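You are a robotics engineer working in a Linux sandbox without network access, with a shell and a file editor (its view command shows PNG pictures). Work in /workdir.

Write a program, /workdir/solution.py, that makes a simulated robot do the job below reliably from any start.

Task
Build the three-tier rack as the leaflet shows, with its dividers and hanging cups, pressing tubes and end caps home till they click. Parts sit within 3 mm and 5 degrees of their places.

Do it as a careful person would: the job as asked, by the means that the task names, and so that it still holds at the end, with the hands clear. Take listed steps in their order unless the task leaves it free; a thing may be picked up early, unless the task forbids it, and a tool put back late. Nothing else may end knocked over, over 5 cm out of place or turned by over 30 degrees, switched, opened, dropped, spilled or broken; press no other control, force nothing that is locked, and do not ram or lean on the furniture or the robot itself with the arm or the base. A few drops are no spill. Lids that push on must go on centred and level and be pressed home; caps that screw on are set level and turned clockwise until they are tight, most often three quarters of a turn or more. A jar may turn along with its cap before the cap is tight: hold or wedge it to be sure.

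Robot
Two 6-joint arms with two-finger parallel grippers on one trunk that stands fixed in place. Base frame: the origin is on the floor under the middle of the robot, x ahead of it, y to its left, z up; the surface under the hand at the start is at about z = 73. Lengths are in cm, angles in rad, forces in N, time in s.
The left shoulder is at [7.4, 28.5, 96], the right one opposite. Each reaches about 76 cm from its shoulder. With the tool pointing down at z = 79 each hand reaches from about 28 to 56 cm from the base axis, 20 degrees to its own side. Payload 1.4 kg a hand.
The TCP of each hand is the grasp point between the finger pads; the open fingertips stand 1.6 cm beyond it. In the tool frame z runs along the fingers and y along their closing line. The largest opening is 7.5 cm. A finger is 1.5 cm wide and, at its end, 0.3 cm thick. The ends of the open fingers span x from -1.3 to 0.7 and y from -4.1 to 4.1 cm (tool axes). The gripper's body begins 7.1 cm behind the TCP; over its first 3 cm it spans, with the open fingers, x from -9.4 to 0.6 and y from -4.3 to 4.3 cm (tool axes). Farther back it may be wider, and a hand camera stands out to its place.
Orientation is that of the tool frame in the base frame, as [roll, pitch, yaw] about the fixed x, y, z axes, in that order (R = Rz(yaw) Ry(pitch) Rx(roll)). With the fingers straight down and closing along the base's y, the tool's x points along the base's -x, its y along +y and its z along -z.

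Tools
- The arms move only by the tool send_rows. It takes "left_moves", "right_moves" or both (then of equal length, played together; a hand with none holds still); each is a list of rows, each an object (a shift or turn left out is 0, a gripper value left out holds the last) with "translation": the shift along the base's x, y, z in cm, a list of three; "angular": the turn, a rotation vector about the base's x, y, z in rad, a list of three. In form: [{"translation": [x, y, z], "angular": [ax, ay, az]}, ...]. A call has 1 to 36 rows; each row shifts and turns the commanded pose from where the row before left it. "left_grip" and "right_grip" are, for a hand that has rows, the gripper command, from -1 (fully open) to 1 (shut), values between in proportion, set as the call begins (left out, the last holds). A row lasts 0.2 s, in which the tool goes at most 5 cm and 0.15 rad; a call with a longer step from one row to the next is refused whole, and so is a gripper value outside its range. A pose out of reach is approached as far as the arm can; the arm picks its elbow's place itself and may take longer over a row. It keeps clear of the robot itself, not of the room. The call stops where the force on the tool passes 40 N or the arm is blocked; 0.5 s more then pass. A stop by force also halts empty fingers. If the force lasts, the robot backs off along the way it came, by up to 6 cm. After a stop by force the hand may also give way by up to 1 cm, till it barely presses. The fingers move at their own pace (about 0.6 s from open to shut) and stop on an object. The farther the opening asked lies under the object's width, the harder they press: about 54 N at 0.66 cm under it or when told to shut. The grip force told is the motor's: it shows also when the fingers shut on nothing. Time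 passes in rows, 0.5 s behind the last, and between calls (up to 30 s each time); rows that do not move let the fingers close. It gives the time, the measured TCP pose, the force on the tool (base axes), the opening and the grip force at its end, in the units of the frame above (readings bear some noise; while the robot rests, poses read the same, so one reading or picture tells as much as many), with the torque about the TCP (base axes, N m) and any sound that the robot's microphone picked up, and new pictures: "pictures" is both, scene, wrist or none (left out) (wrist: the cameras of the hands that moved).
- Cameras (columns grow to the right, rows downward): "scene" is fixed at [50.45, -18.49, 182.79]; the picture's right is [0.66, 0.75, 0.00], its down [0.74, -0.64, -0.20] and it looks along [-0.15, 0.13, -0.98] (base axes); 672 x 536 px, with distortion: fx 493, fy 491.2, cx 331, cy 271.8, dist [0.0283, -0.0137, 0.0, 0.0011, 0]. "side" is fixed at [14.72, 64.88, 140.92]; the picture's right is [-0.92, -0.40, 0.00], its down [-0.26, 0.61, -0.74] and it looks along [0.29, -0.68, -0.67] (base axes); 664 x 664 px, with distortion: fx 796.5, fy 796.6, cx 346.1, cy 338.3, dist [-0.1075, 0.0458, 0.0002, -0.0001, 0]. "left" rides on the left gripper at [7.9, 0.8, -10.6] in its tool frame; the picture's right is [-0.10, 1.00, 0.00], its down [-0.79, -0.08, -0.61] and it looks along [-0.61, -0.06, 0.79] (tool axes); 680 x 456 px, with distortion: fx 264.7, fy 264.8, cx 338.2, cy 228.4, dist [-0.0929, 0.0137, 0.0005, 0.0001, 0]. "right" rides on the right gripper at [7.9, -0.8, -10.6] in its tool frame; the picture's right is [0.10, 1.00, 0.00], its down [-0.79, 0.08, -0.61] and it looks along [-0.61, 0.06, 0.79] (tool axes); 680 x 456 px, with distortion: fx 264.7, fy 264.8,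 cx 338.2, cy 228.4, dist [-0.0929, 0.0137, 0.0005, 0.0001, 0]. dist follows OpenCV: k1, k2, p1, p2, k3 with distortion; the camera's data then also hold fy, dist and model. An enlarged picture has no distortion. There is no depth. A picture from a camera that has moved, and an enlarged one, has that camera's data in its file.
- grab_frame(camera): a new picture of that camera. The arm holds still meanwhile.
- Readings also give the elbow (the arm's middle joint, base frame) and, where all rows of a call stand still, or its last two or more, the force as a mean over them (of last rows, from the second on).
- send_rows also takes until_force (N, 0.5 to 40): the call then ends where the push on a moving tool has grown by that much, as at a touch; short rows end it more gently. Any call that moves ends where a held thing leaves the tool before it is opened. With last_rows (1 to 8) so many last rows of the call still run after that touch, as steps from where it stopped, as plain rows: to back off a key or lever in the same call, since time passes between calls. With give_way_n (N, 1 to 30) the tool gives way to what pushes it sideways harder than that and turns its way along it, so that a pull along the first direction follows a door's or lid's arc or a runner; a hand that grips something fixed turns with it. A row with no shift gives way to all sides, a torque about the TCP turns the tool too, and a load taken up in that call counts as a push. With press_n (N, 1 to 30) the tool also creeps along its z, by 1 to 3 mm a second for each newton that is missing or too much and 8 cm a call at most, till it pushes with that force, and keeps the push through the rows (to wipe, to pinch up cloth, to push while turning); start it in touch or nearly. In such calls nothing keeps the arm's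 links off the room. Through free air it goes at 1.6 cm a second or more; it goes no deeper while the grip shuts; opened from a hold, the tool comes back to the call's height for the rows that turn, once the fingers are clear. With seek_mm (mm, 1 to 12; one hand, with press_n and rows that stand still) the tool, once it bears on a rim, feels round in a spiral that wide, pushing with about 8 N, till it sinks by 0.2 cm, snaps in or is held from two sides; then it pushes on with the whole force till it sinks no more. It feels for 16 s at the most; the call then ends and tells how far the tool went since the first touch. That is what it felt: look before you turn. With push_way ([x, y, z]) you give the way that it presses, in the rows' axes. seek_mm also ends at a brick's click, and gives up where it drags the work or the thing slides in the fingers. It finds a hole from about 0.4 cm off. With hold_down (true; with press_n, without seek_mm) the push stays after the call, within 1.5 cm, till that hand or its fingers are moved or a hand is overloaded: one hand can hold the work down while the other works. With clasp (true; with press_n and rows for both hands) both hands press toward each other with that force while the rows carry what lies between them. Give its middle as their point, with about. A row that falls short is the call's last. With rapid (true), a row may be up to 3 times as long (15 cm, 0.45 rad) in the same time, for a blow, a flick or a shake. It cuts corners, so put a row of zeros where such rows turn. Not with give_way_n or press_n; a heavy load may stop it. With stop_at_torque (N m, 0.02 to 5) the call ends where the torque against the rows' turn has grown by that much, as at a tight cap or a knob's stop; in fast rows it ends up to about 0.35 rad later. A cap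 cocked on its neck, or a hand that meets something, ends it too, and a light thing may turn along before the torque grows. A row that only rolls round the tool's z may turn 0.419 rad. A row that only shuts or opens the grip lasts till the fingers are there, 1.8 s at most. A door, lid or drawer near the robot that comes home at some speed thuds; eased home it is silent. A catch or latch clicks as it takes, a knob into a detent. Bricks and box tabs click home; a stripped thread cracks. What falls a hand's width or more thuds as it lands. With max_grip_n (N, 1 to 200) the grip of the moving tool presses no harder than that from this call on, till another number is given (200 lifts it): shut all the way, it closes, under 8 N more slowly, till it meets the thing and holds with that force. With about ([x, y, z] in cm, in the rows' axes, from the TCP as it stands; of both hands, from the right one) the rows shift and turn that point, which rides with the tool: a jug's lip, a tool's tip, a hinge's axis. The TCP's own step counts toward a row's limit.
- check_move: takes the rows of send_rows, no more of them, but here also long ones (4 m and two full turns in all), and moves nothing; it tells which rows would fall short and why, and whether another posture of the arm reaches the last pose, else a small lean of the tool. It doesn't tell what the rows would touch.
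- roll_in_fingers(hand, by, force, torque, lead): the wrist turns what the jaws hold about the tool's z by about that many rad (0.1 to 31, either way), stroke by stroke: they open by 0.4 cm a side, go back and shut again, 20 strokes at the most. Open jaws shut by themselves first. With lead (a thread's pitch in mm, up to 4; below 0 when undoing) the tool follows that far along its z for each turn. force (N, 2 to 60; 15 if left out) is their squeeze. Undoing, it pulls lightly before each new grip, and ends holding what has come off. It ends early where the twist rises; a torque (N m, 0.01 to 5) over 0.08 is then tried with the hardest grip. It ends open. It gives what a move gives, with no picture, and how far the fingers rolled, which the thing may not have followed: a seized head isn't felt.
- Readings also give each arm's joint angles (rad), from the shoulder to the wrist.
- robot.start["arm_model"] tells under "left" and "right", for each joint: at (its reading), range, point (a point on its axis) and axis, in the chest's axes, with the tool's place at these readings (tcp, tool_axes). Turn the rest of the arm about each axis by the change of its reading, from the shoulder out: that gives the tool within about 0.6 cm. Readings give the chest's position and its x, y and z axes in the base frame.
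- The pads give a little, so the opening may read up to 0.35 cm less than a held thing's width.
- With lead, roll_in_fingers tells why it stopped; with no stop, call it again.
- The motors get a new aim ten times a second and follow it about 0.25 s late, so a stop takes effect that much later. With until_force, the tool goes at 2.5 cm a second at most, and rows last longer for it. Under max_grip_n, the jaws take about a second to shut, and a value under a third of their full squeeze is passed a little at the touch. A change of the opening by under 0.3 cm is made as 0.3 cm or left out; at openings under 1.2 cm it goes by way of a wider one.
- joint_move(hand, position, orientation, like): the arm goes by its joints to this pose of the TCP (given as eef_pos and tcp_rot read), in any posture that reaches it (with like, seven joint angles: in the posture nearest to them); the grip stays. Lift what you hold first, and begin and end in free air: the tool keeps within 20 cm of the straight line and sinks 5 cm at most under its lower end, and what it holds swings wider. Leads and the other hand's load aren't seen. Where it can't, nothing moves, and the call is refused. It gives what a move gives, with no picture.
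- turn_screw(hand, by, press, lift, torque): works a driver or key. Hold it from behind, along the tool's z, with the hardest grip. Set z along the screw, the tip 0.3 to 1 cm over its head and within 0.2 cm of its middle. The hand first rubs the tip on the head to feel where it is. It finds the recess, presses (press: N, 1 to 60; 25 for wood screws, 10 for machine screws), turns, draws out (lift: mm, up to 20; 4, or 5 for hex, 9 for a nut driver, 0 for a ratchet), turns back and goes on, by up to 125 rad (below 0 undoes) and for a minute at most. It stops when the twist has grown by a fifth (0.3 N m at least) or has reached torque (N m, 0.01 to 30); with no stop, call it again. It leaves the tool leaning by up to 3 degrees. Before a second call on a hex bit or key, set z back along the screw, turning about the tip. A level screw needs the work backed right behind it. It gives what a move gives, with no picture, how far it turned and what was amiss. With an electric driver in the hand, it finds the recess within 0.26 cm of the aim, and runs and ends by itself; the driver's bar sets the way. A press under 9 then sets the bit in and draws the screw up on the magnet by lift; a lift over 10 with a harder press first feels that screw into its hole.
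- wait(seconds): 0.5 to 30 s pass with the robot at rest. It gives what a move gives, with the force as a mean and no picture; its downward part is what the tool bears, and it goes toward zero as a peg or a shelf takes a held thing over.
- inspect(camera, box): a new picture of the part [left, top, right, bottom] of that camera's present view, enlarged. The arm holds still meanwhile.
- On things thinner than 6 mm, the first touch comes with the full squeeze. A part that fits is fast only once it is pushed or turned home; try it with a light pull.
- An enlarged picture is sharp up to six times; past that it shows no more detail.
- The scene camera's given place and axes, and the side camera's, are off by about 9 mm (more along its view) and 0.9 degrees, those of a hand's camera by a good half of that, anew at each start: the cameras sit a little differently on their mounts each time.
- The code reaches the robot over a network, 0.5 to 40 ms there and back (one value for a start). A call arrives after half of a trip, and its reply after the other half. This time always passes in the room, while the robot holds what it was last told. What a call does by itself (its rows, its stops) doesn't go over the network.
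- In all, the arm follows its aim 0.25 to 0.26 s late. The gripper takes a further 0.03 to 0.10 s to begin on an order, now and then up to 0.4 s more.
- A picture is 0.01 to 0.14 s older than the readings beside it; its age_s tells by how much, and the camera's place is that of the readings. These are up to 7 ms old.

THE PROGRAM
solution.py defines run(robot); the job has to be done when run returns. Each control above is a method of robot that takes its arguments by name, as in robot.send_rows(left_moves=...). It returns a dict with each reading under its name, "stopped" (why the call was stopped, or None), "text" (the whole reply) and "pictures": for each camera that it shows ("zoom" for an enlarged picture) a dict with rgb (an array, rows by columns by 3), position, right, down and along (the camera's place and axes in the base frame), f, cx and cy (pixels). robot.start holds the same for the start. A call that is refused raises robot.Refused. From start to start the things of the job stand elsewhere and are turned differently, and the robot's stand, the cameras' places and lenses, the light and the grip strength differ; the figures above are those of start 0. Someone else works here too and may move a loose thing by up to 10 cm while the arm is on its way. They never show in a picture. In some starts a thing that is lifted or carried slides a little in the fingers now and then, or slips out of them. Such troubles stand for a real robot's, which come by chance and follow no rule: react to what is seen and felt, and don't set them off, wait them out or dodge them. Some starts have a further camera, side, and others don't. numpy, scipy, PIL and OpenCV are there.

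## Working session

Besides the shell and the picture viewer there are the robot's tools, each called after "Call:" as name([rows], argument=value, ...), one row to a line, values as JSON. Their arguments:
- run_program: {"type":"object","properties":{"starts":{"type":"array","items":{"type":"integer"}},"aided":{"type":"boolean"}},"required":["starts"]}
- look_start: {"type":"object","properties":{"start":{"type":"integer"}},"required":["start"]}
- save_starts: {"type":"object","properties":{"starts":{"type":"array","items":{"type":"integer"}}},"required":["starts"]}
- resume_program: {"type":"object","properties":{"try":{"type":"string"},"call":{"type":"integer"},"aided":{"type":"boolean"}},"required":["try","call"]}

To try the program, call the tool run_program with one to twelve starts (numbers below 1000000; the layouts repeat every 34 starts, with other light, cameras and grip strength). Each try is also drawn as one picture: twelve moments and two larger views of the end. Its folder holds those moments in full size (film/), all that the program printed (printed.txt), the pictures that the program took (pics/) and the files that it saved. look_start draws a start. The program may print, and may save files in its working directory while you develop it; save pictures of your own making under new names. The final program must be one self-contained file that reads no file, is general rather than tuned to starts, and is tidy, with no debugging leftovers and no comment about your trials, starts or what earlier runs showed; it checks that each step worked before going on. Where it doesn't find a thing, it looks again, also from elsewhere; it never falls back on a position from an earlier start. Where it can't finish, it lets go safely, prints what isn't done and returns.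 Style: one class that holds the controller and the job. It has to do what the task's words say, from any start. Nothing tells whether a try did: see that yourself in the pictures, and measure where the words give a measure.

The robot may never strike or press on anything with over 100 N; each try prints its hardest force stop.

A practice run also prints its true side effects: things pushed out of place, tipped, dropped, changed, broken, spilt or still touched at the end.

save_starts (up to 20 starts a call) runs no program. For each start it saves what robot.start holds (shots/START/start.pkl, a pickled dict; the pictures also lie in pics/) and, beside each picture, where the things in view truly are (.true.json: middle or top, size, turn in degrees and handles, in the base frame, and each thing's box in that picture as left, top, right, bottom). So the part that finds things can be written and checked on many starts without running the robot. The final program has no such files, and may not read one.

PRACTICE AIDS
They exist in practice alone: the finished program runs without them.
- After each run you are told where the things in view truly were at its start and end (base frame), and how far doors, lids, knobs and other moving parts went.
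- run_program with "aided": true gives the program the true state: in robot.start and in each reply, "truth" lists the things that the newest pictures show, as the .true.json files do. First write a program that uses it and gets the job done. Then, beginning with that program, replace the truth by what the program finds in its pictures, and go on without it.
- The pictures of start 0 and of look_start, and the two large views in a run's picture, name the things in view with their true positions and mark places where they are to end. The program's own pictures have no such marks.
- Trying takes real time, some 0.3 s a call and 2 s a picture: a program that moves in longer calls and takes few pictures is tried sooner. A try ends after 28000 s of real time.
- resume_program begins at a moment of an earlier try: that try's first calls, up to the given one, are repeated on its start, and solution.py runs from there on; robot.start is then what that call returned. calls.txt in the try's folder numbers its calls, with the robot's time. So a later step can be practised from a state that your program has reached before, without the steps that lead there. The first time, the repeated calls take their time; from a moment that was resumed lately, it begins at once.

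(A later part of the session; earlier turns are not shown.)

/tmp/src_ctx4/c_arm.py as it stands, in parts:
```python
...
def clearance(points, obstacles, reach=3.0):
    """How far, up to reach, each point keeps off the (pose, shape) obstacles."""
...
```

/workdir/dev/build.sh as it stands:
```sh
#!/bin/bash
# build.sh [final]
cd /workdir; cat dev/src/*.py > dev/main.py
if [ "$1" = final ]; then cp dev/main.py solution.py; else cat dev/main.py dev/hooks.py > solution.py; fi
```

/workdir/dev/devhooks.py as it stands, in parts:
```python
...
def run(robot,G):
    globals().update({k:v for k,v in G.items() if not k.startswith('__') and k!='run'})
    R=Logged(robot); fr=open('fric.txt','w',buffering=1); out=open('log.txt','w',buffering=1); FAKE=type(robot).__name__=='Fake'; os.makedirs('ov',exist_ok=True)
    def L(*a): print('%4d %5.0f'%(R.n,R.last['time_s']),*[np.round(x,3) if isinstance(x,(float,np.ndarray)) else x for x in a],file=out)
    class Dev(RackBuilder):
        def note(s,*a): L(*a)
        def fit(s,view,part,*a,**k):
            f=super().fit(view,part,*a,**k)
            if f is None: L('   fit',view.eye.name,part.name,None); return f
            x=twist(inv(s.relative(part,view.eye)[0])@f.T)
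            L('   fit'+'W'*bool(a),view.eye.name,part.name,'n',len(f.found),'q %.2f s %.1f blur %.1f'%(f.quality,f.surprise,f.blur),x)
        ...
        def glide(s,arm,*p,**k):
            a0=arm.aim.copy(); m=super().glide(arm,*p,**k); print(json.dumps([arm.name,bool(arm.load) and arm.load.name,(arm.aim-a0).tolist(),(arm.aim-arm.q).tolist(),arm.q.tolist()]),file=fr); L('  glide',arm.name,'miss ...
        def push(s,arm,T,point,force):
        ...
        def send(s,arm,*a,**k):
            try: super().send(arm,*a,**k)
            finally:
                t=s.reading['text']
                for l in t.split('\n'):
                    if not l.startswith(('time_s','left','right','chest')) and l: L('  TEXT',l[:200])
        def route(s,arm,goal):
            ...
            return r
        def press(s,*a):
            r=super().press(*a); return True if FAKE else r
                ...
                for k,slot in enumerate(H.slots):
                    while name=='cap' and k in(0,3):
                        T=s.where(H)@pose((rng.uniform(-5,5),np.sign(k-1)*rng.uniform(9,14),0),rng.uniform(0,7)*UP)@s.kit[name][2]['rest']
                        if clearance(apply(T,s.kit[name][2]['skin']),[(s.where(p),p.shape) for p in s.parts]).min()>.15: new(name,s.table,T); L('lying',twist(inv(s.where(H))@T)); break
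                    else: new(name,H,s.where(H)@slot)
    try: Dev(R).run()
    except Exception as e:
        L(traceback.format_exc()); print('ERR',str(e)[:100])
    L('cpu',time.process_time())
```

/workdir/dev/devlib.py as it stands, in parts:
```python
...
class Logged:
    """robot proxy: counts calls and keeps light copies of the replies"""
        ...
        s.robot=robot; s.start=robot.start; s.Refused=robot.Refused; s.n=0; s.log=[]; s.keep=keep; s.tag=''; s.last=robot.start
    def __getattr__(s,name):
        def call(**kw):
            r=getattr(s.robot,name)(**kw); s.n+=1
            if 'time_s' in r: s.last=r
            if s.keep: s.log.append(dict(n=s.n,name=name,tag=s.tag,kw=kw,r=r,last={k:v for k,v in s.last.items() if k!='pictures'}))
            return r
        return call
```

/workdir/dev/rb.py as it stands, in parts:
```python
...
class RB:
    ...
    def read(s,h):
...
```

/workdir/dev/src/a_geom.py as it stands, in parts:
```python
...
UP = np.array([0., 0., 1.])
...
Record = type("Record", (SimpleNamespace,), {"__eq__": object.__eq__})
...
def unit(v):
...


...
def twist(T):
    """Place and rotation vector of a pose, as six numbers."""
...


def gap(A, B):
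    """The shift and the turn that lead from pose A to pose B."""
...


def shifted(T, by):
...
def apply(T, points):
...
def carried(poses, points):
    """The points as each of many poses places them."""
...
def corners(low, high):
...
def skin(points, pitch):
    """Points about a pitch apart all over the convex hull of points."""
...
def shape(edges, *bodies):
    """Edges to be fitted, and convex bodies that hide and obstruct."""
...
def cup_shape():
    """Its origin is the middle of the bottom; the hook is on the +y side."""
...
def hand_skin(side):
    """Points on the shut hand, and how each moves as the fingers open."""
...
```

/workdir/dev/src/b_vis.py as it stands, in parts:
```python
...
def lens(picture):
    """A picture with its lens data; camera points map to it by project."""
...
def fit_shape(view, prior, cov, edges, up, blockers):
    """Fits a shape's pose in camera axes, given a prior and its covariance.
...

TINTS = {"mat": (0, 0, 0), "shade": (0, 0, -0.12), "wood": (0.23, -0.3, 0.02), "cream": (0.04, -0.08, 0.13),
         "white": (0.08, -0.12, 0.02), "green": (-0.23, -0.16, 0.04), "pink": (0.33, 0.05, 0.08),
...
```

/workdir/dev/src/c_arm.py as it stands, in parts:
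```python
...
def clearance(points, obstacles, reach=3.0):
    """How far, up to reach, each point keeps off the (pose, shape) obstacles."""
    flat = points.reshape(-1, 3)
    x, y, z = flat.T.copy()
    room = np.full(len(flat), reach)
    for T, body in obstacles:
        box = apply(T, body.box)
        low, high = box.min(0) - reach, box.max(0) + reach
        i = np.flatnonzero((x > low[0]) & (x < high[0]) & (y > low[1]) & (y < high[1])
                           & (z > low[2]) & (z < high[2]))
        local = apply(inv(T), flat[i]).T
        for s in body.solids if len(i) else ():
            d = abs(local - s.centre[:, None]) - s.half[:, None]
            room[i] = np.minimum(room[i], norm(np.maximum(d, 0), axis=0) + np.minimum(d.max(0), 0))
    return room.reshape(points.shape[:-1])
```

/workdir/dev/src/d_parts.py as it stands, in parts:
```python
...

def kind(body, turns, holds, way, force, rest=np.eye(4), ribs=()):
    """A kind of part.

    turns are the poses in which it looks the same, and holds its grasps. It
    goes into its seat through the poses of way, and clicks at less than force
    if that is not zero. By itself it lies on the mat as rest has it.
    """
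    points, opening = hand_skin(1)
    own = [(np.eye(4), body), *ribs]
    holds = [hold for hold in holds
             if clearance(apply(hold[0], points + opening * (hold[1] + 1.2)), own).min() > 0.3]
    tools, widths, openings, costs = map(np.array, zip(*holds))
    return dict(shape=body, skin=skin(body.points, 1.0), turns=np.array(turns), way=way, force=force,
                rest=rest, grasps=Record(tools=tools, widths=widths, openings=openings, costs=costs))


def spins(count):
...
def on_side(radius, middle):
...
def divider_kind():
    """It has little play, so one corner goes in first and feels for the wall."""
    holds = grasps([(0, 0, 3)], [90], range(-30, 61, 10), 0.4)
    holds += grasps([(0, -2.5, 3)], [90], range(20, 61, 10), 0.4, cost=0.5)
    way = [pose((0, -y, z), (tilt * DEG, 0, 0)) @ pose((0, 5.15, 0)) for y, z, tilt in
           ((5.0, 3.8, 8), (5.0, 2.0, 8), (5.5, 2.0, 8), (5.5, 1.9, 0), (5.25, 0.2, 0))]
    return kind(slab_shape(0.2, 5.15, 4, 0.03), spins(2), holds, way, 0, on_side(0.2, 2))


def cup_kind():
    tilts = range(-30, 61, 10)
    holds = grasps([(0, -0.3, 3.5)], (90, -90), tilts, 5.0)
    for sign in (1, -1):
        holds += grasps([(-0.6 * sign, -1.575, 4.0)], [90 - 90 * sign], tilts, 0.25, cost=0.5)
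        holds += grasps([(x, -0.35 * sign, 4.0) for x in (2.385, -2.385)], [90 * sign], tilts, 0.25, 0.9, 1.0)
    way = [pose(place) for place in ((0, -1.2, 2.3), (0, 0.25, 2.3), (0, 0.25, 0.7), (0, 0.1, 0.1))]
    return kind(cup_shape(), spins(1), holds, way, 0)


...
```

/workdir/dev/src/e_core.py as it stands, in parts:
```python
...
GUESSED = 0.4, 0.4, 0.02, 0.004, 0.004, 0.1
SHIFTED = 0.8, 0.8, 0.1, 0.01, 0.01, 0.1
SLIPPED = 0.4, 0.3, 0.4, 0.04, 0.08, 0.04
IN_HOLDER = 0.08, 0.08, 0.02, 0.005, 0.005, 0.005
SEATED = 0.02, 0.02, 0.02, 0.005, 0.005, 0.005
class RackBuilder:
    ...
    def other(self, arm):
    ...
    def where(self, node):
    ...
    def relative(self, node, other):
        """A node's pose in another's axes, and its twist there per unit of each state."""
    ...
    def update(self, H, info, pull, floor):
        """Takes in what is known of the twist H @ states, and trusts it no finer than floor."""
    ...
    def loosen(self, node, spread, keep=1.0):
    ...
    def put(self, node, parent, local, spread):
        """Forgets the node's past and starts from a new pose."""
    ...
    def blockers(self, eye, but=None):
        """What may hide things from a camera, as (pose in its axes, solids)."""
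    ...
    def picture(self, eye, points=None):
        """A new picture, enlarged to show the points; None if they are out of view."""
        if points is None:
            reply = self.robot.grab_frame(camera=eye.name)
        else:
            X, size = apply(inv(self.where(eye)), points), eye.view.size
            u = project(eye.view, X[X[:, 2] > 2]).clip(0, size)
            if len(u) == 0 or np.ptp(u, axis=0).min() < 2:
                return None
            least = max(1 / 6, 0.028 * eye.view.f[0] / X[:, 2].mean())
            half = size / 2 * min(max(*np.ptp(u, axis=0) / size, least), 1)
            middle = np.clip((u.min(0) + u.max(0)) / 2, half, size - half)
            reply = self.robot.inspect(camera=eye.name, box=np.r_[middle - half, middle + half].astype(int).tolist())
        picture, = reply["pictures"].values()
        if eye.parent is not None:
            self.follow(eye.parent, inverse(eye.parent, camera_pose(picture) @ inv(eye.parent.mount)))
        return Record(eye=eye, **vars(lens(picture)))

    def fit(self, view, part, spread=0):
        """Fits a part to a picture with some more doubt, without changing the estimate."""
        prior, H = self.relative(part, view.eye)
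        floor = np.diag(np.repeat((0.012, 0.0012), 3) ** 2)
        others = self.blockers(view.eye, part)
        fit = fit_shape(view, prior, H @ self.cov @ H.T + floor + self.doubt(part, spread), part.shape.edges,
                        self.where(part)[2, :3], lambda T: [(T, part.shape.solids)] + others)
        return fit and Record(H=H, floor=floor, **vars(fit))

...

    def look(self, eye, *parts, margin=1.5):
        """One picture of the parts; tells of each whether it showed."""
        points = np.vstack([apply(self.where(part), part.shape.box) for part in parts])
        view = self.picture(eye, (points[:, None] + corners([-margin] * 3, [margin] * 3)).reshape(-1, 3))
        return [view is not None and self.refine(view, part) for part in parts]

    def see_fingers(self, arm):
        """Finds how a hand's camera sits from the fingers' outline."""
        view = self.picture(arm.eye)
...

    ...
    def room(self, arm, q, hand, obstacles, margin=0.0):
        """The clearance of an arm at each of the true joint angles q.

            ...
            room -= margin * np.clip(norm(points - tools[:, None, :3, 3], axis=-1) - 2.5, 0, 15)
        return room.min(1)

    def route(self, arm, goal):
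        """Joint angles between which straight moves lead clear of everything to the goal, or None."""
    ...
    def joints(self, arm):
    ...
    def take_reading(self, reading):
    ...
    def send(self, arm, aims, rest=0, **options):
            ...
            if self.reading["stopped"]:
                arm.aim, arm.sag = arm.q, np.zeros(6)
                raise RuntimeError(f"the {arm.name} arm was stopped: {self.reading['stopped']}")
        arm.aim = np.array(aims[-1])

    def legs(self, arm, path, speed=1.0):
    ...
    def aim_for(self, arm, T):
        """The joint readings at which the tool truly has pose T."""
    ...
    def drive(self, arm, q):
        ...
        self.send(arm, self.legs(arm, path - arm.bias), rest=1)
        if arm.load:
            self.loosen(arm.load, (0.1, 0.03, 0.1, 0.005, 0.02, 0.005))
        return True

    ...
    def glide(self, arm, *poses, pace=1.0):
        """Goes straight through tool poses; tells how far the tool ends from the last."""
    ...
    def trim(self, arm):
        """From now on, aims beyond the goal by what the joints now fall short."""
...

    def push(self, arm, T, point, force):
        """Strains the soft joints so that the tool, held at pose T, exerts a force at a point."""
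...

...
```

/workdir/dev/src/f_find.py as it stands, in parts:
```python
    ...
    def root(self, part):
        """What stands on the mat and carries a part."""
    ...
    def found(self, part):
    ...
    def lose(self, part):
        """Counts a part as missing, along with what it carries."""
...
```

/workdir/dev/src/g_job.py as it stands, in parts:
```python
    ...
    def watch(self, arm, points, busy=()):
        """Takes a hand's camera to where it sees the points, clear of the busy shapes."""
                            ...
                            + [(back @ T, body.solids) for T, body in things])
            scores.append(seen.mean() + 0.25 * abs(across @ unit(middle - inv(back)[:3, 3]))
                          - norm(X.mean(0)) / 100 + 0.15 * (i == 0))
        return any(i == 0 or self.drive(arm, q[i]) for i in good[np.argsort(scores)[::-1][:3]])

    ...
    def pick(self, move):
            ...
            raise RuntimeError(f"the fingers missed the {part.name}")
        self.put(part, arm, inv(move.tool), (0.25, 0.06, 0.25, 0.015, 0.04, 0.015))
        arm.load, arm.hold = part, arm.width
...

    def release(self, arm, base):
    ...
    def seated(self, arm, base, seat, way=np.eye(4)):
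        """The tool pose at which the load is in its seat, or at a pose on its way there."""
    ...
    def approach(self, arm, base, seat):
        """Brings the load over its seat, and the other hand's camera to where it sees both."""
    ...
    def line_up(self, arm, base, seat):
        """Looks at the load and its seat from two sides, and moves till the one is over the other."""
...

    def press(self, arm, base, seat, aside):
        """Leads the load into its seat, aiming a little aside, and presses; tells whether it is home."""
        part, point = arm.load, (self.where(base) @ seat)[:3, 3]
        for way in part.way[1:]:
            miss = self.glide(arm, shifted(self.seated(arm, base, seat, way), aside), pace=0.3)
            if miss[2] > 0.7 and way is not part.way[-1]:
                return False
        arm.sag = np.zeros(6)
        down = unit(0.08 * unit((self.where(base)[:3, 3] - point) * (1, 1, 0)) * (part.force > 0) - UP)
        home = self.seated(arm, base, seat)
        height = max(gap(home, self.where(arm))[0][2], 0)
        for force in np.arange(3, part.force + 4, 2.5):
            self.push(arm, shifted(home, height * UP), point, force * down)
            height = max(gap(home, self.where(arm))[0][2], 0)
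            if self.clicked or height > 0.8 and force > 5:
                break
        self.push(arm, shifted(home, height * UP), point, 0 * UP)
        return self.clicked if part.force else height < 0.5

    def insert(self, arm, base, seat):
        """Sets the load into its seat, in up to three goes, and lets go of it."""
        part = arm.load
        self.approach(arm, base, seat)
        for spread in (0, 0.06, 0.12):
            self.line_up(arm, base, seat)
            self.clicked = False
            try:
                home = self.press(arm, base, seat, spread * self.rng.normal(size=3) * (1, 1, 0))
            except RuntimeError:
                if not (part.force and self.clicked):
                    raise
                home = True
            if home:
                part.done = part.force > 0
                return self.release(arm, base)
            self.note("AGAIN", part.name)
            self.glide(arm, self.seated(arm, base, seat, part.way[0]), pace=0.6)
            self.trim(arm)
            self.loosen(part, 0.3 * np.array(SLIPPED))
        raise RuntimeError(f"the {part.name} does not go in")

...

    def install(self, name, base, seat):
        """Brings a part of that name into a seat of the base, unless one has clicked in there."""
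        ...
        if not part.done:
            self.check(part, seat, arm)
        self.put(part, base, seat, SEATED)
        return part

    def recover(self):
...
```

```bash
cd /workdir && mkdir -p bak && cp -r dev/src bak/src_018 && python3 - <<'E'
import re
def sub(f,a,b,n=1):
    s=open(f).read(); assert s.count(a)>=1,(f,a); assert n!=1 or s.count(a)==1,(f,a,s.count(a)); open(f,'w').write(s.replace(a,b))
C,D,Ee,F,G=['dev/src/'+x for x in('c_arm.py','d_parts.py','e_core.py','f_find.py','g_job.py')]
sub(C,"room = np.full(len(flat), reach)","room = np.full(len(flat), reach, float)")
# estimate
sub(Ee,"""SHIFTED = 0.8, 0.8, 0.1, 0.01, 0.01, 0.1
SLIPPED = 0.4, 0.3, 0.4, 0.04, 0.08, 0.04
""","""SHIFTED = 0.8, 0.8, 0.1, 0.005, 0.005, 0.1
GRIPPED = 0.25, 0.03, 0.25, 0.008, 0.04, 0.008
SLIPPED = 0.5, 0.02, 0.5, 0.005, 0.1, 0.005
ASKEW = 0.5, 0.5, 0.5, 0.06, 0.06, 0.06
""")
s=open(Ee).read()
a=s.index("    def fit(self, view, part"); b=s.index("    def look(self")
s=s[:a]+'''    def fit(self, view, part, loose=None, spread=0):
        """Fits a part to a picture, with more doubt about a loose node, without changing the estimate.

        A part's apparent size tells little about its distance.
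        """
        prior, H = self.relative(part, view.eye)
        _, width, length = np.sort(np.ptp(part.shape.box, axis=0))
        ray = np.r_[part.shape.centre - inv(prior)[:3, 3], 0, 0, 0] * 0.06 / width
        floor = np.diag(np.repeat((0.012, 0.02 / length), 3) ** 2) + np.outer(ray, ray)
        cov = H @ self.cov @ H.T + floor
        if loose:
            cov += H[:, loose.slot] @ self.doubt(loose, spread) @ H[:, loose.slot].T
        others = self.blockers(view.eye, part)
        fit = fit_shape(view, prior, cov, part.shape.edges, self.where(part)[2, :3],
                        lambda T: [(T, part.shape.solids)] + others)
        return fit and Record(H=H, floor=floor, **vars(fit))

    def refine(self, view, part):
        """Updates the estimate if the part shows about where it should, and tells whether it did."""
        fit = self.fit(view, part)
        if fit is None:
            return False
        if (fit.quality < 0.8 or fit.surprise > 4) and part.parent not in view.shown:
            doubt = (part, SLIPPED) if part.parent in self.arms else (self.root(part), SHIFTED)
            wide = self.fit(view, part, *doubt)
            if wide and wide.quality > 0.6 and better(wide, fit) > (0.08 if fit.surprise < 4 else -0.02):
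                self.loosen(*doubt)
                fit = wide
        if fit.quality < 0.55 or fit.surprise > 7:
            return False
        self.update(fit.H, fit.info, fit.pull, fit.floor)
        view.shown.append(part)
        return True

    def frame(self, eye, parts, margin=1.5):
        """One picture of the parts."""
        points = np.vstack([apply(self.where(part), part.shape.box) for part in parts])
        return self.picture(eye, (points[:, None] + corners([-margin] * 3, [margin] * 3)).reshape(-1, 3))

'''+s[b:]
a=s.index("    def look(self"); b=s.index("    def see_fingers")
s=s[:a]+'''    def look(self, eye, *parts, margin=1.5):
        """Looks at the parts; tells of each whether it showed."""
        view = self.frame(eye, parts, margin)
        return [view is not None and self.refine(view, part) for part in parts]

'''+s[b:]
s=s.replace("def frame(self","def portrait(self").replace("self.frame(","self.portrait(")
s=s.replace("return Record(eye=eye, **vars(lens(picture)))","return Record(eye=eye, shown=[], **vars(lens(picture)))")
s=s.replace("""        return room.min(1)

    def route""","""        rear = hand_skin(arm.side)[0]
        own = clearance(carried(inv(moved[1]) @ tools, rear[rear[:, 2] < -9]), [(np.eye(4), arm.limbs[0])], 4.5)
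        return np.minimum(room.min(1), own.min(1) - 1.5)

    def route""")
s=s.replace("""                arm.aim, arm.sag = arm.q, np.zeros(6)
                raise RuntimeError(f"the {arm.name} arm was stopped: {self.reading['stopped']}")
        arm.aim = np.array(aims[-1])
""","""                self.halt(arm, self.reading["stopped"])
        arm.aim = np.array(aims[-1])

    def halt(self, arm, reason):
        \"\"\"After a move that fell short, aims the arm at where it is.\"\"\"
        arm.aim, arm.sag = self.joints(arm), np.zeros(6)
        position, orientation, like = (list(self.reading[arm.name + key])
                                       for key in ("_eef_pos", "_tcp_rot", "_joint angles"))
        with suppress(self.robot.Refused):
            self.take_reading(self.robot.joint_move(hand=arm.name, position=position,
                                                    orientation=orientation, like=like))
        raise RuntimeError(f"the {arm.name} arm was stopped ({reason})")
""")
s=s.replace("""        if arm.load:
            self.loosen(arm.load, (0.1, 0.03, 0.1, 0.005, 0.02, 0.005))
        return True""","""        if abs(arm.aim - arm.q).max() > 0.07:
            self.halt(arm, "it fell short")
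        if arm.load:
            self.loosen(arm.load, np.multiply(SLIPPED, 0.2))
        return True""")
s=s.replace("""    def push(self, arm""","""    def settle(self, arm, T, axes):
        \"\"\"Corrects the aim till the tool is within a millimetre of pose T along the given axes.\"\"\"
        for _ in range(6):
            error = axes @ axes.T @ gap(T, self.where(arm))[0]
            if norm(error) < 0.09:
                return
            arm.sag = arm.sag + self.aim_for(arm, T) - self.aim_for(arm, shifted(T, 0.8 * error))
            self.glide(arm, T)

    def push(self, arm""")
open(Ee,'w').write(s)
sub('dev/src/b_vis.py','''TINTS = {''','''def better(fit, other):
    """By how much a fit finds more edge points than another, both in share and in number."""
    return min(fit.quality, fit.found.sum() / len(other.found)) - other.quality


TINTS = {''')
s=open(G).read()
s=s.replace("(0.25, 0.06, 0.25, 0.015, 0.04, 0.015))","GRIPPED)")
a=s.index("    def press(self"); b=s.index("    def install(")
s=s[:a]+'''    def press(self, arm, base, seat, aside):
        """Leads the load into its seat, aiming a little aside, and presses; tells whether it is home."""
        part, point = arm.load, (self.where(base) @ seat)[:3, 3]
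        axes = (self.where(base) @ seat)[:3, :part.tight]
        way = [shifted(self.seated(arm, base, seat, step), axes @ aside[:part.tight]) for step in part.way]
        self.settle(arm, way[0], axes)
        for T in way[1:]:
            if self.glide(arm, T, pace=0.3)[2] > 0.7 and T is not way[-1]:
                return False
        if part.name == "cup":
            self.settle(arm, self.seated(arm, base, seat, part.way[-1]), axes)
        down = unit(0.08 * unit((self.where(base)[:3, 3] - point) * (1, 1, 0)) * (part.force > 0) - UP)
        home = self.seated(arm, base, seat)
        height = max(gap(home, self.where(arm))[0][2], 0)
        if height < 0.45 and part.name == "cup":
            return True
        arm.sag = np.zeros(6)
        for force in np.arange(3, part.force + 4, 2.5):
            self.push(arm, shifted(home, height * UP), point, force * down)
            height = max(gap(home, self.where(arm))[0][2], 0)
            if self.clicked or height > 0.8 and force > 5:
                break
        self.push(arm, shifted(home, height * UP), point, 0 * UP)
        return self.clicked if part.force else height < 0.5

    def insert(self, arm, base, seat):
        """Sets the load into its seat, in up to five goes that aim ever farther round it, and lets go."""
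        part, turn = arm.load, self.rng.uniform(0, 2 * np.pi)
        self.approach(arm, base, seat)
        for go in range(5):
            self.line_up(arm, base, seat)
            self.clicked, turn = False, turn + 2.4
            try:
                home = self.press(arm, base, seat, 0.12 * go ** 0.5 * np.array([np.cos(turn), np.sin(turn)]))
            except RuntimeError:
                if not (part.force and self.clicked):
                    raise
                home = True
            if home:
                part.done = part.force > 0
                return self.release(arm, base)
            self.note("AGAIN", part.name)
            self.glide(arm, self.seated(arm, base, seat, part.way[0]), pace=0.6)
            self.trim(arm)
            self.loosen(part, np.multiply(SLIPPED, 0.3))
        raise RuntimeError(f"the {part.name} does not go in")

    def shows_seated(self, eye, part):
        """Whether a picture shows a part where it is thought to be, and no better askew."""
        view = self.portrait(eye, [part.parent, part])
        if view is None or not self.refine(view, part.parent):
            return False
        fit, wide = self.fit(view, part), self.fit(view, part, part, ASKEW)
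        if fit is None or fit.quality < 0.6 or wide and better(wide, fit) > 0.15:
            return False
        self.update(fit.H, fit.info, fit.pull, fit.floor)
        return True

    def check(self, part, seat, arm):
        """Makes sure by sight that a part sits in its seat; a cup may also have slid along its wall."""
        self.put(part, part.parent, seat, (0.04, 0.04, 0.04, 0.01, 0.01, 0.005))
        self.cov[part.slot.start, part.slot.start] += 0.06 * (part.name == "cup")
        seen = False
        for again in range(3):
            if again:
                self.watch(self.arms[again - 1], apply(self.where(part), part.skin[::5]))
            seen |= any([self.shows_seated(each.eye, part) for each in (arm, self.other(arm))])
            self.note("seated", part.name, seen, *gap(seat, part.local))
            if seen and abs(twist(inv(seat) @ part.local)[0]) < 0.2 + self.variety / 15:
                return
        self.loosen(part, ASKEW)
        if not any([self.look(each.eye, part.parent, part)[1] for each in self.arms]):
            self.lose(part)
        raise RuntimeError(f"the {part.name} does not sit in its place")

'''+s[b:]
s=s.replace("""            self.check(part, seat, arm)
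        self.put(part, base, seat, SEATED)
""","""            self.check(part, seat, arm)
        part.done = True
        self.put(part, base, seat, SEATED)
""")
s=s.replace("- norm(X.mean(0)) / 100 + 0.15 * (i == 0))","- norm(X.mean(0)) / 100 + (0.1 - self.variety) * (i == 0))").replace("0.25 * abs(across","0.4 * abs(across")
open(G,'w').write(s)
sub(D,"def kind(body, turns, holds, way, force, rest=np.eye(4), ribs=()):","def kind(body, turns, holds, way, force, rest=np.eye(4), ribs=(), tight=2):")
sub(D,"""    if that is not zero. By itself it lies on the mat as rest has it.
""","""    if that is not zero. On that way it needs a fine aim along its first tight
    axes. By itself it lies on the mat as rest has it.
""")
sub(D,"                rest=rest, grasps=","                rest=rest, tight=tight, grasps=")
sub(D,"holds, way, 0, on_side(0.2, 2))","holds, way, 0, on_side(0.2, 2), tight=1)")
sub(D,"""(0, 0.25, 0.7), (0, 0.1, 0.1))]
    return kind(cup_shape(), spins(1), holds, way, 0)""","""(0, 0.25, 0.7), (0, -0.05, 0.2))]
    return kind(cup_shape(), spins(1), holds, way, 0, tight=1)""")
E
sed -n 1,94p dev/src/a_geom.py | grep -n -A8 -E "^class|def gap|def twist|def carried"
```

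```text
45:def twist(T):
46-    """Place and rotation vector of a pose, as six numbers."""
47-    return np.r_[T[:3, 3], Rotation.from_matrix(T[:3, :3]).as_rotvec()]
48-
49-
50:def gap(A, B):
51-    """The shift and the turn that lead from pose A to pose B."""
52-    return B[:3, 3] - A[:3, 3], Rotation.from_matrix(B[:3, :3] @ A[:3, :3].T).as_rotvec()
53-
54-
55-def shifted(T, by):
56-    return pose(by) @ T
57-
58-
--
63:def carried(poses, points):
64-    """The points as each of many poses places them."""
65-    return points @ poses[:, :3, :3].transpose(0, 2, 1) + poses[:, None, :3, 3]
66-
67-
68-def adjoint(T):
69-    R = T[:3, :3]
70-    return np.block([[R, np.cross(T[:3, 3], R.T).T], [np.zeros((3, 3)), R]])
71-
```

```bash
cd /workdir && sed -n 1,30p dev/src/a_geom.py && python3 - <<'E'
s=open('dev/devhooks.py').read()
s=s.replace("""                    if not l.startswith(('time_s','left','right','chest')) and l: L('  TEXT',l[:200])""","""                    if l and l.split(':')[0] not in robot.start and 'mean' not in l and 'allow' not in l.split(':')[0]: L('  TEXT',l[:200])""")
s=s.replace("R=Logged(robot); fr=open('fric.txt','w',buffering=1); out","R=Logged(robot); out")
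s=s.replace("""a0=arm.aim.copy(); m=super().glide(arm,*p,**k); print(json.dumps([arm.name,bool(arm.load) and arm.load.name,(arm.aim-a0).tolist(),(arm.aim-arm.q).tolist(),arm.q.tolist()]),file=fr); L(""","""m=super().glide(arm,*p,**k); L(""")
s=s.replace("""        def press(s,*a):""","""        def shows_seated(s,*a): return FAKE or super().shows_seated(*a)
        def press(s,*a):""")
s=s.replace("""    L('cpu',time.process_time())""","""    L('cpu',time.process_time())
    if not FAKE: pickle.dump((R.light(robot.start),R.log),open('replies.pkl','wb'))""")
open('dev/devhooks.py','w').write(s)
s=open('dev/devlib.py').read()
s=s.replace("""            if s.keep: s.log""","""            if not s.keep: s.log.append((name,kw,s.light(r)))
            if s.keep: s.log""")
s=s.replace("""    def __getattr__""","""    def light(s,r): return dict(r,pictures={k:dict(p,rgb=(p['rgb'].shape,int(p['rgb'].sum()))) for k,p in (r.get('pictures') or {}).items()})
    def __getattr__""")
open('dev/devlib.py','w').write(s)
E
dev/build.sh; cat dev/dry.sh; time dev/dry.sh 0 3 8 6 2>&1 | tail -20
```

```text
"""Builds the three-tier rack with two arms.

Every part has an edge model. The models are fitted to the pictures, and a
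Kalman filter joins the fits into one estimate of the parts, the cameras'
mounts and the arms' joint errors. Each part is picked up, lined up by sight,
pressed home and checked. Lengths are in cm, angles in rad, forces in N.
"""
from contextlib import suppress
from functools import cache
from itertools import product
from types import SimpleNamespace

import cv2
import numpy as np
from numpy.linalg import inv, norm
from scipy.sparse.csgraph import dijkstra
from scipy.spatial import ConvexHull
from scipy.spatial.transform import Rotation

DEG = np.pi / 180
UP = np.array([0., 0., 1.])
TABLE, MAT = 73.6, (18.0, 43.0)
Record = type("Record", (SimpleNamespace,), {"__eq__": object.__eq__})


# ---------------------------------------------------------------- poses

def unit(v):
    return v / (norm(v, axis=-1, keepdims=True) + 1e-12)

#!/bin/bash
# dry.sh N.. : kinematic dry runs, two at a time
cd /workdir; printf '%s\n' "$@" | xargs -P2 -I{} sh -c 'echo {} $(python3 dev/fake.py {} | sed "s/Not in place.*//; s/cpu.*//") picks $(grep -c PICK /tmp/fake_start{}/log.txt) trouble $(grep -c TROUBLE /tmp/fake_start{}/log.txt)' | sort -n | tr '\n' ';'
0 picks 24 trouble 0;3 picks 24 trouble 0;6 picks 26 trouble 0;8 picks 24 trouble 0;
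real	0m39.569s
user	1m9.081s
sys	0m0.849s
```

Call:
run_program(starts=[1,4,5,8,12,13,14,15])

```text
start 1: the program ran to its end; ended at 956 s after 608 calls; force stops 0; side effects: none; picture: runs/020_start1/film.png
truly, at the start (base frame, cm): cream rack tray middle [46.5, 3.0, 75.4], turned 78.0 degrees; green rack tray middle [26.5, 28.0, 75.4], turned -90.0 degrees; pink rack tray middle [27.8, -25.1, 75.4], turned -66.0 degrees; yellow tray divider middle [40.5, 34.9, 76.2], turned -90.0 degrees; yellow tray divider middle [40.5, 30.3, 76.2], turned -90.0 degrees; yellow tray divider middle [40.5, 25.7, 76.2], turned -90.0 degrees; yellow tray divider middle [40.5, 21.1, 76.2], turned -90.0 degrees; purple hanging cup middle [26.3, 11.5, 76.0], turned -85.0 degrees; purple hanging cup middle [29.8, -0.3, 76.0], turned 84.0 degrees; long white tube middle [51.0, 34.9, 80.2], turned -90.0 degrees; long white tube middle [51.0, 30.3, 80.2], turned -90.0 degrees; long white tube middle [51.0, 25.7, 80.2], turned -90.0 degrees; long white tube middle [51.0, 21.1, 80.2], turned -90.0 degrees; short blue tube middle [51.0, -23.1, 79.0], turned -90.0 degrees; short blue tube middle [51.0, -27.7, 79.0], turned -90.0 degrees; short blue tube middle [51.0, -32.3, 79.0], turned -90.0 degrees
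truly, at the end (base frame, cm): cream rack tray middle [32.9, 0.0, 75.4], turned 90.0 degrees; green rack tray middle [32.9, 0.1, 89.0], turned 90.0 degrees; pink rack tray middle [32.9, 0.1, 100.1], turned -90.0 degrees; yellow tray divider middle [33.0, 0.1, 100.7], turned -90.0 degrees; yellow tray divider middle [33.0, 0.1, 89.6], turned -90.0 degrees; yellow tray divider middle [32.9, -2.7, 76.0], turned -90.0 degrees; yellow tray divider middle [32.9, 2.7, 76.0], turned -90.0 degrees; purple hanging cup middle [31.5, -39.7, 76.0], turned -148.0 degrees; purple hanging cup middle [50.1, -13.8, 76.0], turned -134.0 degrees; long white tube middle [28.9, 9.0, 82.1], turned 180.0 degrees; long white tube middle [36.9, 9.0, 82.1], turned 105.0 degrees; long white tube middle [28.9, -8.9, 82.1], turned -105.0 degrees; long white tube middle [36.9, -8.9, 82.1], turned -90.0 degrees; short blue tube middle [36.9, 9.0, 94.4], turned 31.0 degrees; short blue tube middle [28.9, 9.0, 94.4], turned 30.0 degrees; short blue tube middle [36.9, -8.9, 94.4], turned -14.0 degrees
Stopped, as no grasp takes the cap to its place. Not in place: cup, cup, cap.

start 4: the program ran to its end; ended at 1079 s after 683 calls; force stops 0; side effects: none; picture: runs/020_start4/film.png
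truly, at the start (base frame, cm): cream rack tray middle [42.9, 1.6, 75.4], turned -157.0 degrees; green rack tray middle [26.5, 23.0, 75.4], turned -90.0 degrees; pink rack tray middle [28.0, -36.6, 75.4], turned 77.0 degrees; yellow tray divider middle [40.5, 29.9, 76.2], turned -90.0 degrees; yellow tray divider middle [40.5, 25.3, 76.2], turned -90.0 degrees; yellow tray divider middle [40.5, 20.7, 76.2], turned -90.0 degrees; yellow tray divider middle [40.5, 16.1, 76.2], turned -90.0 degrees; purple hanging cup middle [23.6, 3.5, 76.0], turned 170.0 degrees; purple hanging cup middle [50.9, -16.0, 76.0], turned -21.0 degrees; long white tube middle [51.0, 29.9, 80.2], turned -90.0 degrees; long white tube middle [51.0, 25.3, 80.2], turned -90.0 degrees; long white tube middle [51.0, 20.7, 80.2], turned -90.0 degrees; long white tube middle [51.0, 16.1, 80.2], turned -90.0 degrees; short blue tube middle [51.0, -28.1, 79.0], turned -90.0 degrees; short blue tube middle [51.0, -32.7, 79.0], turned -90.0 degrees; short blue tube middle [51.0, -37.3, 79.0], turned -90.0 degrees
truly, at the end (base frame, cm): cream rack tray middle [32.8, -1.1, 75.4], turned 90.0 degrees; green rack tray middle [32.8, -1.2, 89.0], turned -90.0 degrees; pink rack tray middle [32.8, -1.2, 100.1], turned -90.0 degrees; yellow tray divider middle [32.8, -1.2, 100.7], turned -90.0 degrees; yellow tray divider middle [32.8, -1.2, 89.6], turned -90.0 degrees; yellow tray divider middle [32.8, 1.5, 76.0], turned -90.0 degrees; yellow tray divider middle [32.8, -3.9, 76.0], turned -90.0 degrees; purple hanging cup middle [26.0, -5.3, 99.7], turned -90.0 degrees; purple hanging cup middle [25.9, 2.7, 99.7], turned -90.0 degrees; long white tube middle [28.8, 7.8, 82.1], turned 150.0 degrees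; long white tube middle [36.8, 7.8, 82.1], turned -120.0 degrees; long white tube middle [28.8, -10.1, 82.1], turned -120.0 degrees; long white tube middle [36.8, -10.1, 82.1], turned 120.0 degrees; short blue tube middle [36.8, 7.8, 94.4], turned 30.0 degrees; short blue tube middle [28.8, 7.8, 94.4], turned 16.0 degrees; short blue tube middle [36.8, -10.1, 94.4], turned -14.0 degrees

start 5: the program ran to its end; ended at 1017 s after 632 calls; force stops 0; side effects: none; picture: runs/020_start5/film.png
truly, at the start (base frame, cm): cream rack tray middle [49.5, 2.6, 75.4], turned 101.0 degrees; green rack tray middle [32.9, 31.7, 75.4], turned 90.0 degrees; pink rack tray middle [36.5, -30.0, 75.4], turned -90.0 degrees; yellow tray divider middle [50.5, 34.9, 76.2], turned -90.0 degrees; yellow tray divider middle [50.5, 30.3, 76.2], turned -90.0 degrees; yellow tray divider middle [50.5, 25.7, 76.2], turned -90.0 degrees; yellow tray divider middle [50.5, 21.1, 76.2], turned -90.0 degrees; purple hanging cup middle [36.2, 14.6, 76.0], turned 64.0 degrees; purple hanging cup middle [28.5, -4.2, 76.0], turned 82.0 degrees; long white tube middle [61.0, 34.9, 80.2], turned -90.0 degrees; long white tube middle [61.0, 30.3, 80.2], turned -90.0 degrees; long white tube middle [61.0, 25.7, 80.2], turned -90.0 degrees; long white tube middle [61.0, 21.1, 80.2], turned -90.0 degrees; short blue tube middle [61.0, -23.1, 79.0], turned -90.0 degrees; short blue tube middle [61.0, -27.7, 79.0], turned -90.0 degrees; short blue tube middle [61.0, -32.3, 79.0], turned -90.0 degrees
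truly, at the end (base frame, cm): cream rack tray middle [35.2, -1.1, 75.4], turned 90.0 degrees; green rack tray middle [35.2, -1.1, 89.0], turned 90.0 degrees; pink rack tray middle [35.2, -1.1, 100.1], turned -90.0 degrees; yellow tray divider middle [35.3, -1.1, 100.7], turned -91.0 degrees; yellow tray divider middle [35.2, -1.0, 89.6], turned -90.0 degrees; yellow tray divider middle [35.2, 1.6, 76.0], turned -90.0 degrees; yellow tray divider middle [35.2, -3.7, 76.0], turned -90.0 degrees; purple hanging cup middle [28.3, -5.0, 99.7], turned -90.0 degrees; purple hanging cup middle [28.3, 2.9, 99.7], turned -90.0 degrees; long white tube middle [31.2, 7.9, 82.1], turned 150.0 degrees; long white tube middle [39.2, 7.9, 82.1], turned 134.0 degrees; long white tube middle [31.1, -10.0, 82.1], turned 119.0 degrees; long white tube middle [39.1, -10.0, 82.1], turned 165.0 degrees; short blue tube middle [39.2, 7.9, 94.4], turned 45.0 degrees; short blue tube middle [31.2, 7.9, 94.4], turned -31.0 degrees; short blue tube middle [39.1, -10.0, 94.4], turned -60.0 degrees

start 8: the program ran to its end; ended at 974 s after 625 calls; force stops 0; side effects: none; picture: runs/020_start8/film.png
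truly, at the start (base frame, cm): cream rack tray middle [44.9, 4.9, 75.4], turned -90.0 degrees; green rack tray middle [30.1, 36.4, 75.4], turned 76.0 degrees; pink rack tray middle [30.3, -29.3, 75.4], turned 85.0 degrees; yellow tray divider middle [45.4, 40.8, 76.2], turned -90.0 degrees; yellow tray divider middle [45.4, 36.2, 76.2], turned -90.0 degrees; yellow tray divider middle [45.4, 31.6, 76.2], turned -90.0 degrees; yellow tray divider middle [45.4, 27.0, 76.2], turned -90.0 degrees; purple hanging cup middle [31.9, 13.8, 76.0], turned 75.0 degrees; purple hanging cup middle [25.3, -2.3, 76.0], turned -15.0 degrees; long white tube middle [55.9, 40.8, 80.2], turned -90.0 degrees; long white tube middle [55.9, 36.2, 80.2], turned -90.0 degrees; long white tube middle [55.9, 31.6, 80.2], turned -90.0 degrees; long white tube middle [55.9, 27.0, 80.2], turned -90.0 degrees; short blue tube middle [55.9, -17.2, 79.0], turned -90.0 degrees; short blue tube middle [55.9, -21.8, 79.0], turned -90.0 degrees; short blue tube middle [55.9, -26.4, 79.0], turned -90.0 degrees
truly, at the end (base frame, cm): cream rack tray middle [34.0, -0.6, 75.4], turned -89.0 degrees; green rack tray middle [34.0, -0.7, 89.0], turned 91.0 degrees; pink rack tray middle [34.0, -0.7, 100.1], turned 91.0 degrees; yellow tray divider middle [34.0, -0.7, 100.7], turned -89.0 degrees; yellow tray divider middle [34.0, -0.7, 89.6], turned -89.0 degrees; yellow tray divider middle [34.1, -3.3, 76.0], turned -89.0 degrees; yellow tray divider middle [34.0, 2.0, 76.0], turned -89.0 degrees; purple hanging cup middle [29.2, 19.1, 76.0], turned -82.0 degrees; purple hanging cup middle [38.9, 21.4, 76.0], turned -18.0 degrees; long white tube middle [29.9, 8.3, 82.1], turned -180.0 degrees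; long white tube middle [37.9, 8.4, 82.1], turned 121.0 degrees; long white tube middle [30.1, -9.6, 82.1], turned 121.0 degrees; long white tube middle [38.1, -9.5, 82.1], turned 120.0 degrees; short blue tube middle [37.9, 8.3, 94.4], turned 0.0 degrees; short blue tube middle [29.9, 8.2, 94.4], turned 0.0 degrees; short blue tube middle [38.1, -9.6, 94.4], turned -30.0 degrees
Stopped, as the right arm was stopped (stopped in row 3 (right hand): the arm was blocked (hand on something outside); the commanded pose is now the measured one). Not in place: cup, cup, cap, cap, cap.

start 12: the program ran to its end; ended at 1095 s after 694 calls; force stops 0; side effects: none; picture: runs/020_start12/film.png
truly, at the start (base frame, cm): cream rack tray middle [43.5, 2.6, 75.4], turned 141.0 degrees; green rack tray middle [26.5, 28.0, 75.4], turned -90.0 degrees; pink rack tray middle [26.3, -25.6, 75.4], turned 79.0 degrees; yellow tray divider middle [40.5, 34.9, 76.2], turned -90.0 degrees; yellow tray divider middle [40.5, 30.3, 76.2], turned -90.0 degrees; yellow tray divider middle [40.5, 25.7, 76.2], turned -90.0 degrees; yellow tray divider middle [40.5, 21.1, 76.2], turned -90.0 degrees; purple hanging cup middle [23.3, 10.9, 76.0], turned 109.0 degrees; purple hanging cup middle [27.0, -1.9, 76.0], turned 75.0 degrees; long white tube middle [51.0, 34.9, 80.2], turned -90.0 degrees; long white tube middle [51.0, 30.3, 80.2], turned -90.0 degrees; long white tube middle [51.0, 25.7, 80.2], turned -90.0 degrees; long white tube middle [51.0, 21.1, 80.2], turned -90.0 degrees; short blue tube middle [51.0, -23.1, 79.0], turned -90.0 degrees; short blue tube middle [51.0, -27.7, 79.0], turned -90.0 degrees; short blue tube middle [51.0, -32.3, 79.0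], turned -90.0 degrees
truly, at the end (base frame, cm): cream rack tray middle [33.7, -0.7, 75.4], turned 91.0 degrees; green rack tray middle [33.7, -0.7, 89.0], turned 91.0 degrees; pink rack tray middle [33.6, -0.7, 100.1], turned 91.0 degrees; yellow tray divider middle [33.7, -0.7, 100.7], turned -89.0 degrees; yellow tray divider middle [33.7, -0.7, 89.6], turned -89.0 degrees; yellow tray divider middle [33.6, 2.0, 76.0], turned -89.0 degrees; yellow tray divider middle [33.7, -3.4, 76.0], turned -89.0 degrees; purple hanging cup middle [27.5, 31.1, 76.0], turned 68.0 degrees; purple hanging cup middle [26.8, -4.9, 99.7], turned -89.0 degrees; long white tube middle [29.5, 8.1, 82.1], turned 151.0 degrees; long white tube middle [37.5, 8.3, 82.1], turned 91.0 degrees; long white tube middle [29.8, -9.8, 82.1], turned -120.0 degrees; long white tube middle [37.8, -9.6, 82.1], turned -59.0 degrees; short blue tube middle [37.5, 8.3, 94.4], turned 30.0 degrees; short blue tube middle [29.5, 8.1, 94.4], turned 16.0 degrees; short blue tube middle [37.8, -9.6, 94.4], turned -14.0 degrees
Stopped, as the right arm was stopped (it fell short). Not in place: cup.

start 13: the program ran to its end; ended at 946 s after 610 calls; force stops 0; side effects: none; picture: runs/020_start13/film.png
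truly, at the start (base frame, cm): cream rack tray middle [36.5, -5.2, 75.4], turned -4.0 degrees; green rack tray middle [31.8, 23.9, 75.4], turned -91.0 degrees; pink rack tray middle [29.8, -39.7, 75.4], turned 108.0 degrees; yellow tray divider middle [45.9, 30.7, 76.2], turned -91.0 degrees; yellow tray divider middle [45.9, 26.1, 76.2], turned -91.0 degrees; yellow tray divider middle [45.8, 21.5, 76.2], turned -91.0 degrees; yellow tray divider middle [45.8, 16.9, 76.2], turned -91.0 degrees; purple hanging cup middle [42.8, 9.5, 76.0], turned 144.0 degrees; purple hanging cup middle [32.1, -15.5, 76.0], turned 1.0 degrees; long white tube middle [56.4, 30.6, 80.2], turned -91.0 degrees; long white tube middle [56.4, 26.0, 80.2], turned -91.0 degrees; long white tube middle [56.3, 21.4, 80.2], turned -91.0 degrees; long white tube middle [56.3, 16.8, 80.2], turned -91.0 degrees; short blue tube middle [55.8, -27.4, 79.0], turned -91.0 degrees; short blue tube middle [55.7, -32.0, 79.0], turned -91.0 degrees; short blue tube middle [55.7, -36.6, 79.0], turned -91.0 degrees
truly, at the end (base frame, cm): cream rack tray middle [34.2, -0.3, 75.4], turned 92.0 degrees; green rack tray middle [34.2, -0.3, 89.0], turned -88.0 degrees; pink rack tray middle [34.2, -0.4, 100.1], turned 92.0 degrees; yellow tray divider middle [34.1, -0.3, 100.7], turned -88.0 degrees; yellow tray divider middle [34.2, -0.3, 89.6], turned -88.0 degrees; yellow tray divider middle [34.3, -3.0, 76.0], turned -88.0 degrees; yellow tray divider middle [34.2, 2.4, 76.0], turned -88.0 degrees; purple hanging cup middle [51.6, 6.9, 76.0], turned -89.0 degrees; purple hanging cup middle [32.5, -22.5, 76.0], turned -20.0 degrees; long white tube middle [29.9, 8.5, 82.1], turned -178.0 degrees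; long white tube middle [37.9, 8.8, 82.1], turned 122.0 degrees; long white tube middle [30.5, -9.4, 82.1], turned 137.0 degrees; long white tube middle [38.5, -9.1, 82.1], turned 137.0 degrees; short blue tube middle [37.9, 8.8, 94.4], turned 16.0 degrees; short blue tube middle [29.9, 8.5, 94.4], turned 17.0 degrees; short blue tube middle [38.5, -9.1, 94.4], turned -13.0 degrees
Stopped, as no grasp takes the cap to its place. Not in place: cup, cup, cap.

start 14: the program ran to its end; ended at 1124 s after 697 calls; force stops 0; side effects: none; picture: runs/020_start14/film.png
truly, at the start (base frame, cm): cream rack tray middle [54.3, -15.4, 75.4], turned 81.0 degrees; green rack tray middle [32.0, 22.9, 75.4], turned 98.0 degrees; pink rack tray middle [33.4, -39.5, 75.4], turned -90.0 degrees; yellow tray divider middle [47.1, 25.5, 76.2], turned -90.0 degrees; yellow tray divider middle [47.1, 20.9, 76.2], turned -90.0 degrees; yellow tray divider middle [47.1, 16.3, 76.2], turned -90.0 degrees; yellow tray divider middle [47.2, 11.7, 76.2], turned -90.0 degrees; purple hanging cup middle [37.5, -4.8, 76.0], turned -151.0 degrees; purple hanging cup middle [40.2, -15.9, 76.0], turned 50.0 degrees; long white tube middle [57.6, 25.5, 80.2], turned -90.0 degrees; long white tube middle [57.6, 20.9, 80.2], turned -90.0 degrees; long white tube middle [57.6, 16.3, 80.2], turned -90.0 degrees; long white tube middle [57.7, 11.7, 80.2], turned -90.0 degrees; short blue tube middle [57.9, -32.5, 79.0], turned -90.0 degrees; short blue tube middle [57.9, -37.1, 79.0], turned -90.0 degrees; short blue tube middle [57.9, -41.7, 79.0], turned -90.0 degrees
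truly, at the end (base frame, cm): cream rack tray middle [34.2, -1.7, 75.4], turned 91.0 degrees; green rack tray middle [34.2, -1.7, 89.0], turned 91.0 degrees; pink rack tray middle [34.2, -1.7, 100.1], turned -89.0 degrees; yellow tray divider middle [34.2, -1.7, 100.7], turned -89.0 degrees; yellow tray divider middle [34.2, -1.7, 89.6], turned -89.0 degrees; yellow tray divider middle [34.2, -4.5, 76.0], turned -89.0 degrees; yellow tray divider middle [34.2, 1.0, 76.0], turned -89.0 degrees; purple hanging cup middle [27.3, 2.2, 99.7], turned -89.0 degrees; purple hanging cup middle [27.4, -5.9, 99.7], turned -89.0 degrees; long white tube middle [30.1, 7.1, 82.1], turned -179.0 degrees; long white tube middle [38.1, 7.3, 82.1], turned 136.0 degrees; long white tube middle [30.3, -10.8, 82.1], turned 151.0 degrees; long white tube middle [38.3, -10.6, 82.1], turned 166.0 degrees; short blue tube middle [38.0, 7.3, 94.4], turned 16.0 degrees; short blue tube middle [30.0, 7.1, 94.4], turned 16.0 degrees; short blue tube middle [38.4, -10.6, 94.4], turned -14.0 degrees

start 15: the program ran to its end; ended at 1136 s after 766 calls; force stops 0; side effects: none; picture: runs/020_start15/film.png
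truly, at the start (base frame, cm): cream rack tray middle [40.0, -6.0, 75.4], turned -90.0 degrees; green rack tray middle [26.5, 23.0, 75.4], turned -90.0 degrees; pink rack tray middle [26.5, -35.0, 75.4], turned -90.0 degrees; yellow tray divider middle [40.5, 29.9, 76.2], turned -90.0 degrees; yellow tray divider middle [40.5, 25.3, 76.2], turned -90.0 degrees; yellow tray divider middle [40.5, 20.7, 76.2], turned -90.0 degrees; yellow tray divider middle [40.5, 16.1, 76.2], turned -90.0 degrees; purple hanging cup middle [49.5, 6.5, 76.0], turned -106.0 degrees; purple hanging cup middle [29.8, -6.6, 76.0], turned 134.0 degrees; long white tube middle [51.0, 29.9, 80.2], turned -90.0 degrees; long white tube middle [51.0, 25.3, 80.2], turned -90.0 degrees; long white tube middle [51.0, 20.7, 80.2], turned -90.0 degrees; long white tube middle [51.0, 16.1, 80.2], turned -90.0 degrees; short blue tube middle [51.0, -28.1, 79.0], turned -90.0 degrees; short blue tube middle [51.0, -32.7, 79.0], turned -90.0 degrees; short blue tube middle [51.0, -37.3, 79.0], turned -90.0 degrees
truly, at the end (base frame, cm): cream rack tray middle [33.6, -1.1, 75.4], turned -90.0 degrees; green rack tray middle [33.7, -1.1, 89.0], turned -90.0 degrees; pink rack tray middle [33.7, -1.1, 100.1], turned 90.0 degrees; yellow tray divider middle [33.7, -1.1, 100.7], turned -90.0 degrees; yellow tray divider middle [33.7, -1.1, 89.6], turned -90.0 degrees; yellow tray divider middle [33.7, 1.6, 76.0], turned -90.0 degrees; yellow tray divider middle [33.6, -3.9, 76.0], turned -90.0 degrees; purple hanging cup middle [26.8, -5.2, 99.7], turned -90.0 degrees; purple hanging cup middle [26.8, 2.7, 99.7], turned -90.0 degrees; long white tube middle [29.7, 7.8, 82.1], turned 135.0 degrees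; long white tube middle [37.7, 7.8, 82.1], turned -121.0 degrees; long white tube middle [29.6, -10.1, 82.1], turned -120.0 degrees; long white tube middle [37.6, -10.1, 82.1], turned -60.0 degrees; short blue tube middle [37.7, 7.8, 94.4], turned 30.0 degrees; short blue tube middle [29.7, 7.8, 94.4], turned 15.0 degrees; short blue tube middle [37.7, -10.1, 94.4], turned -15.0 degrees
```

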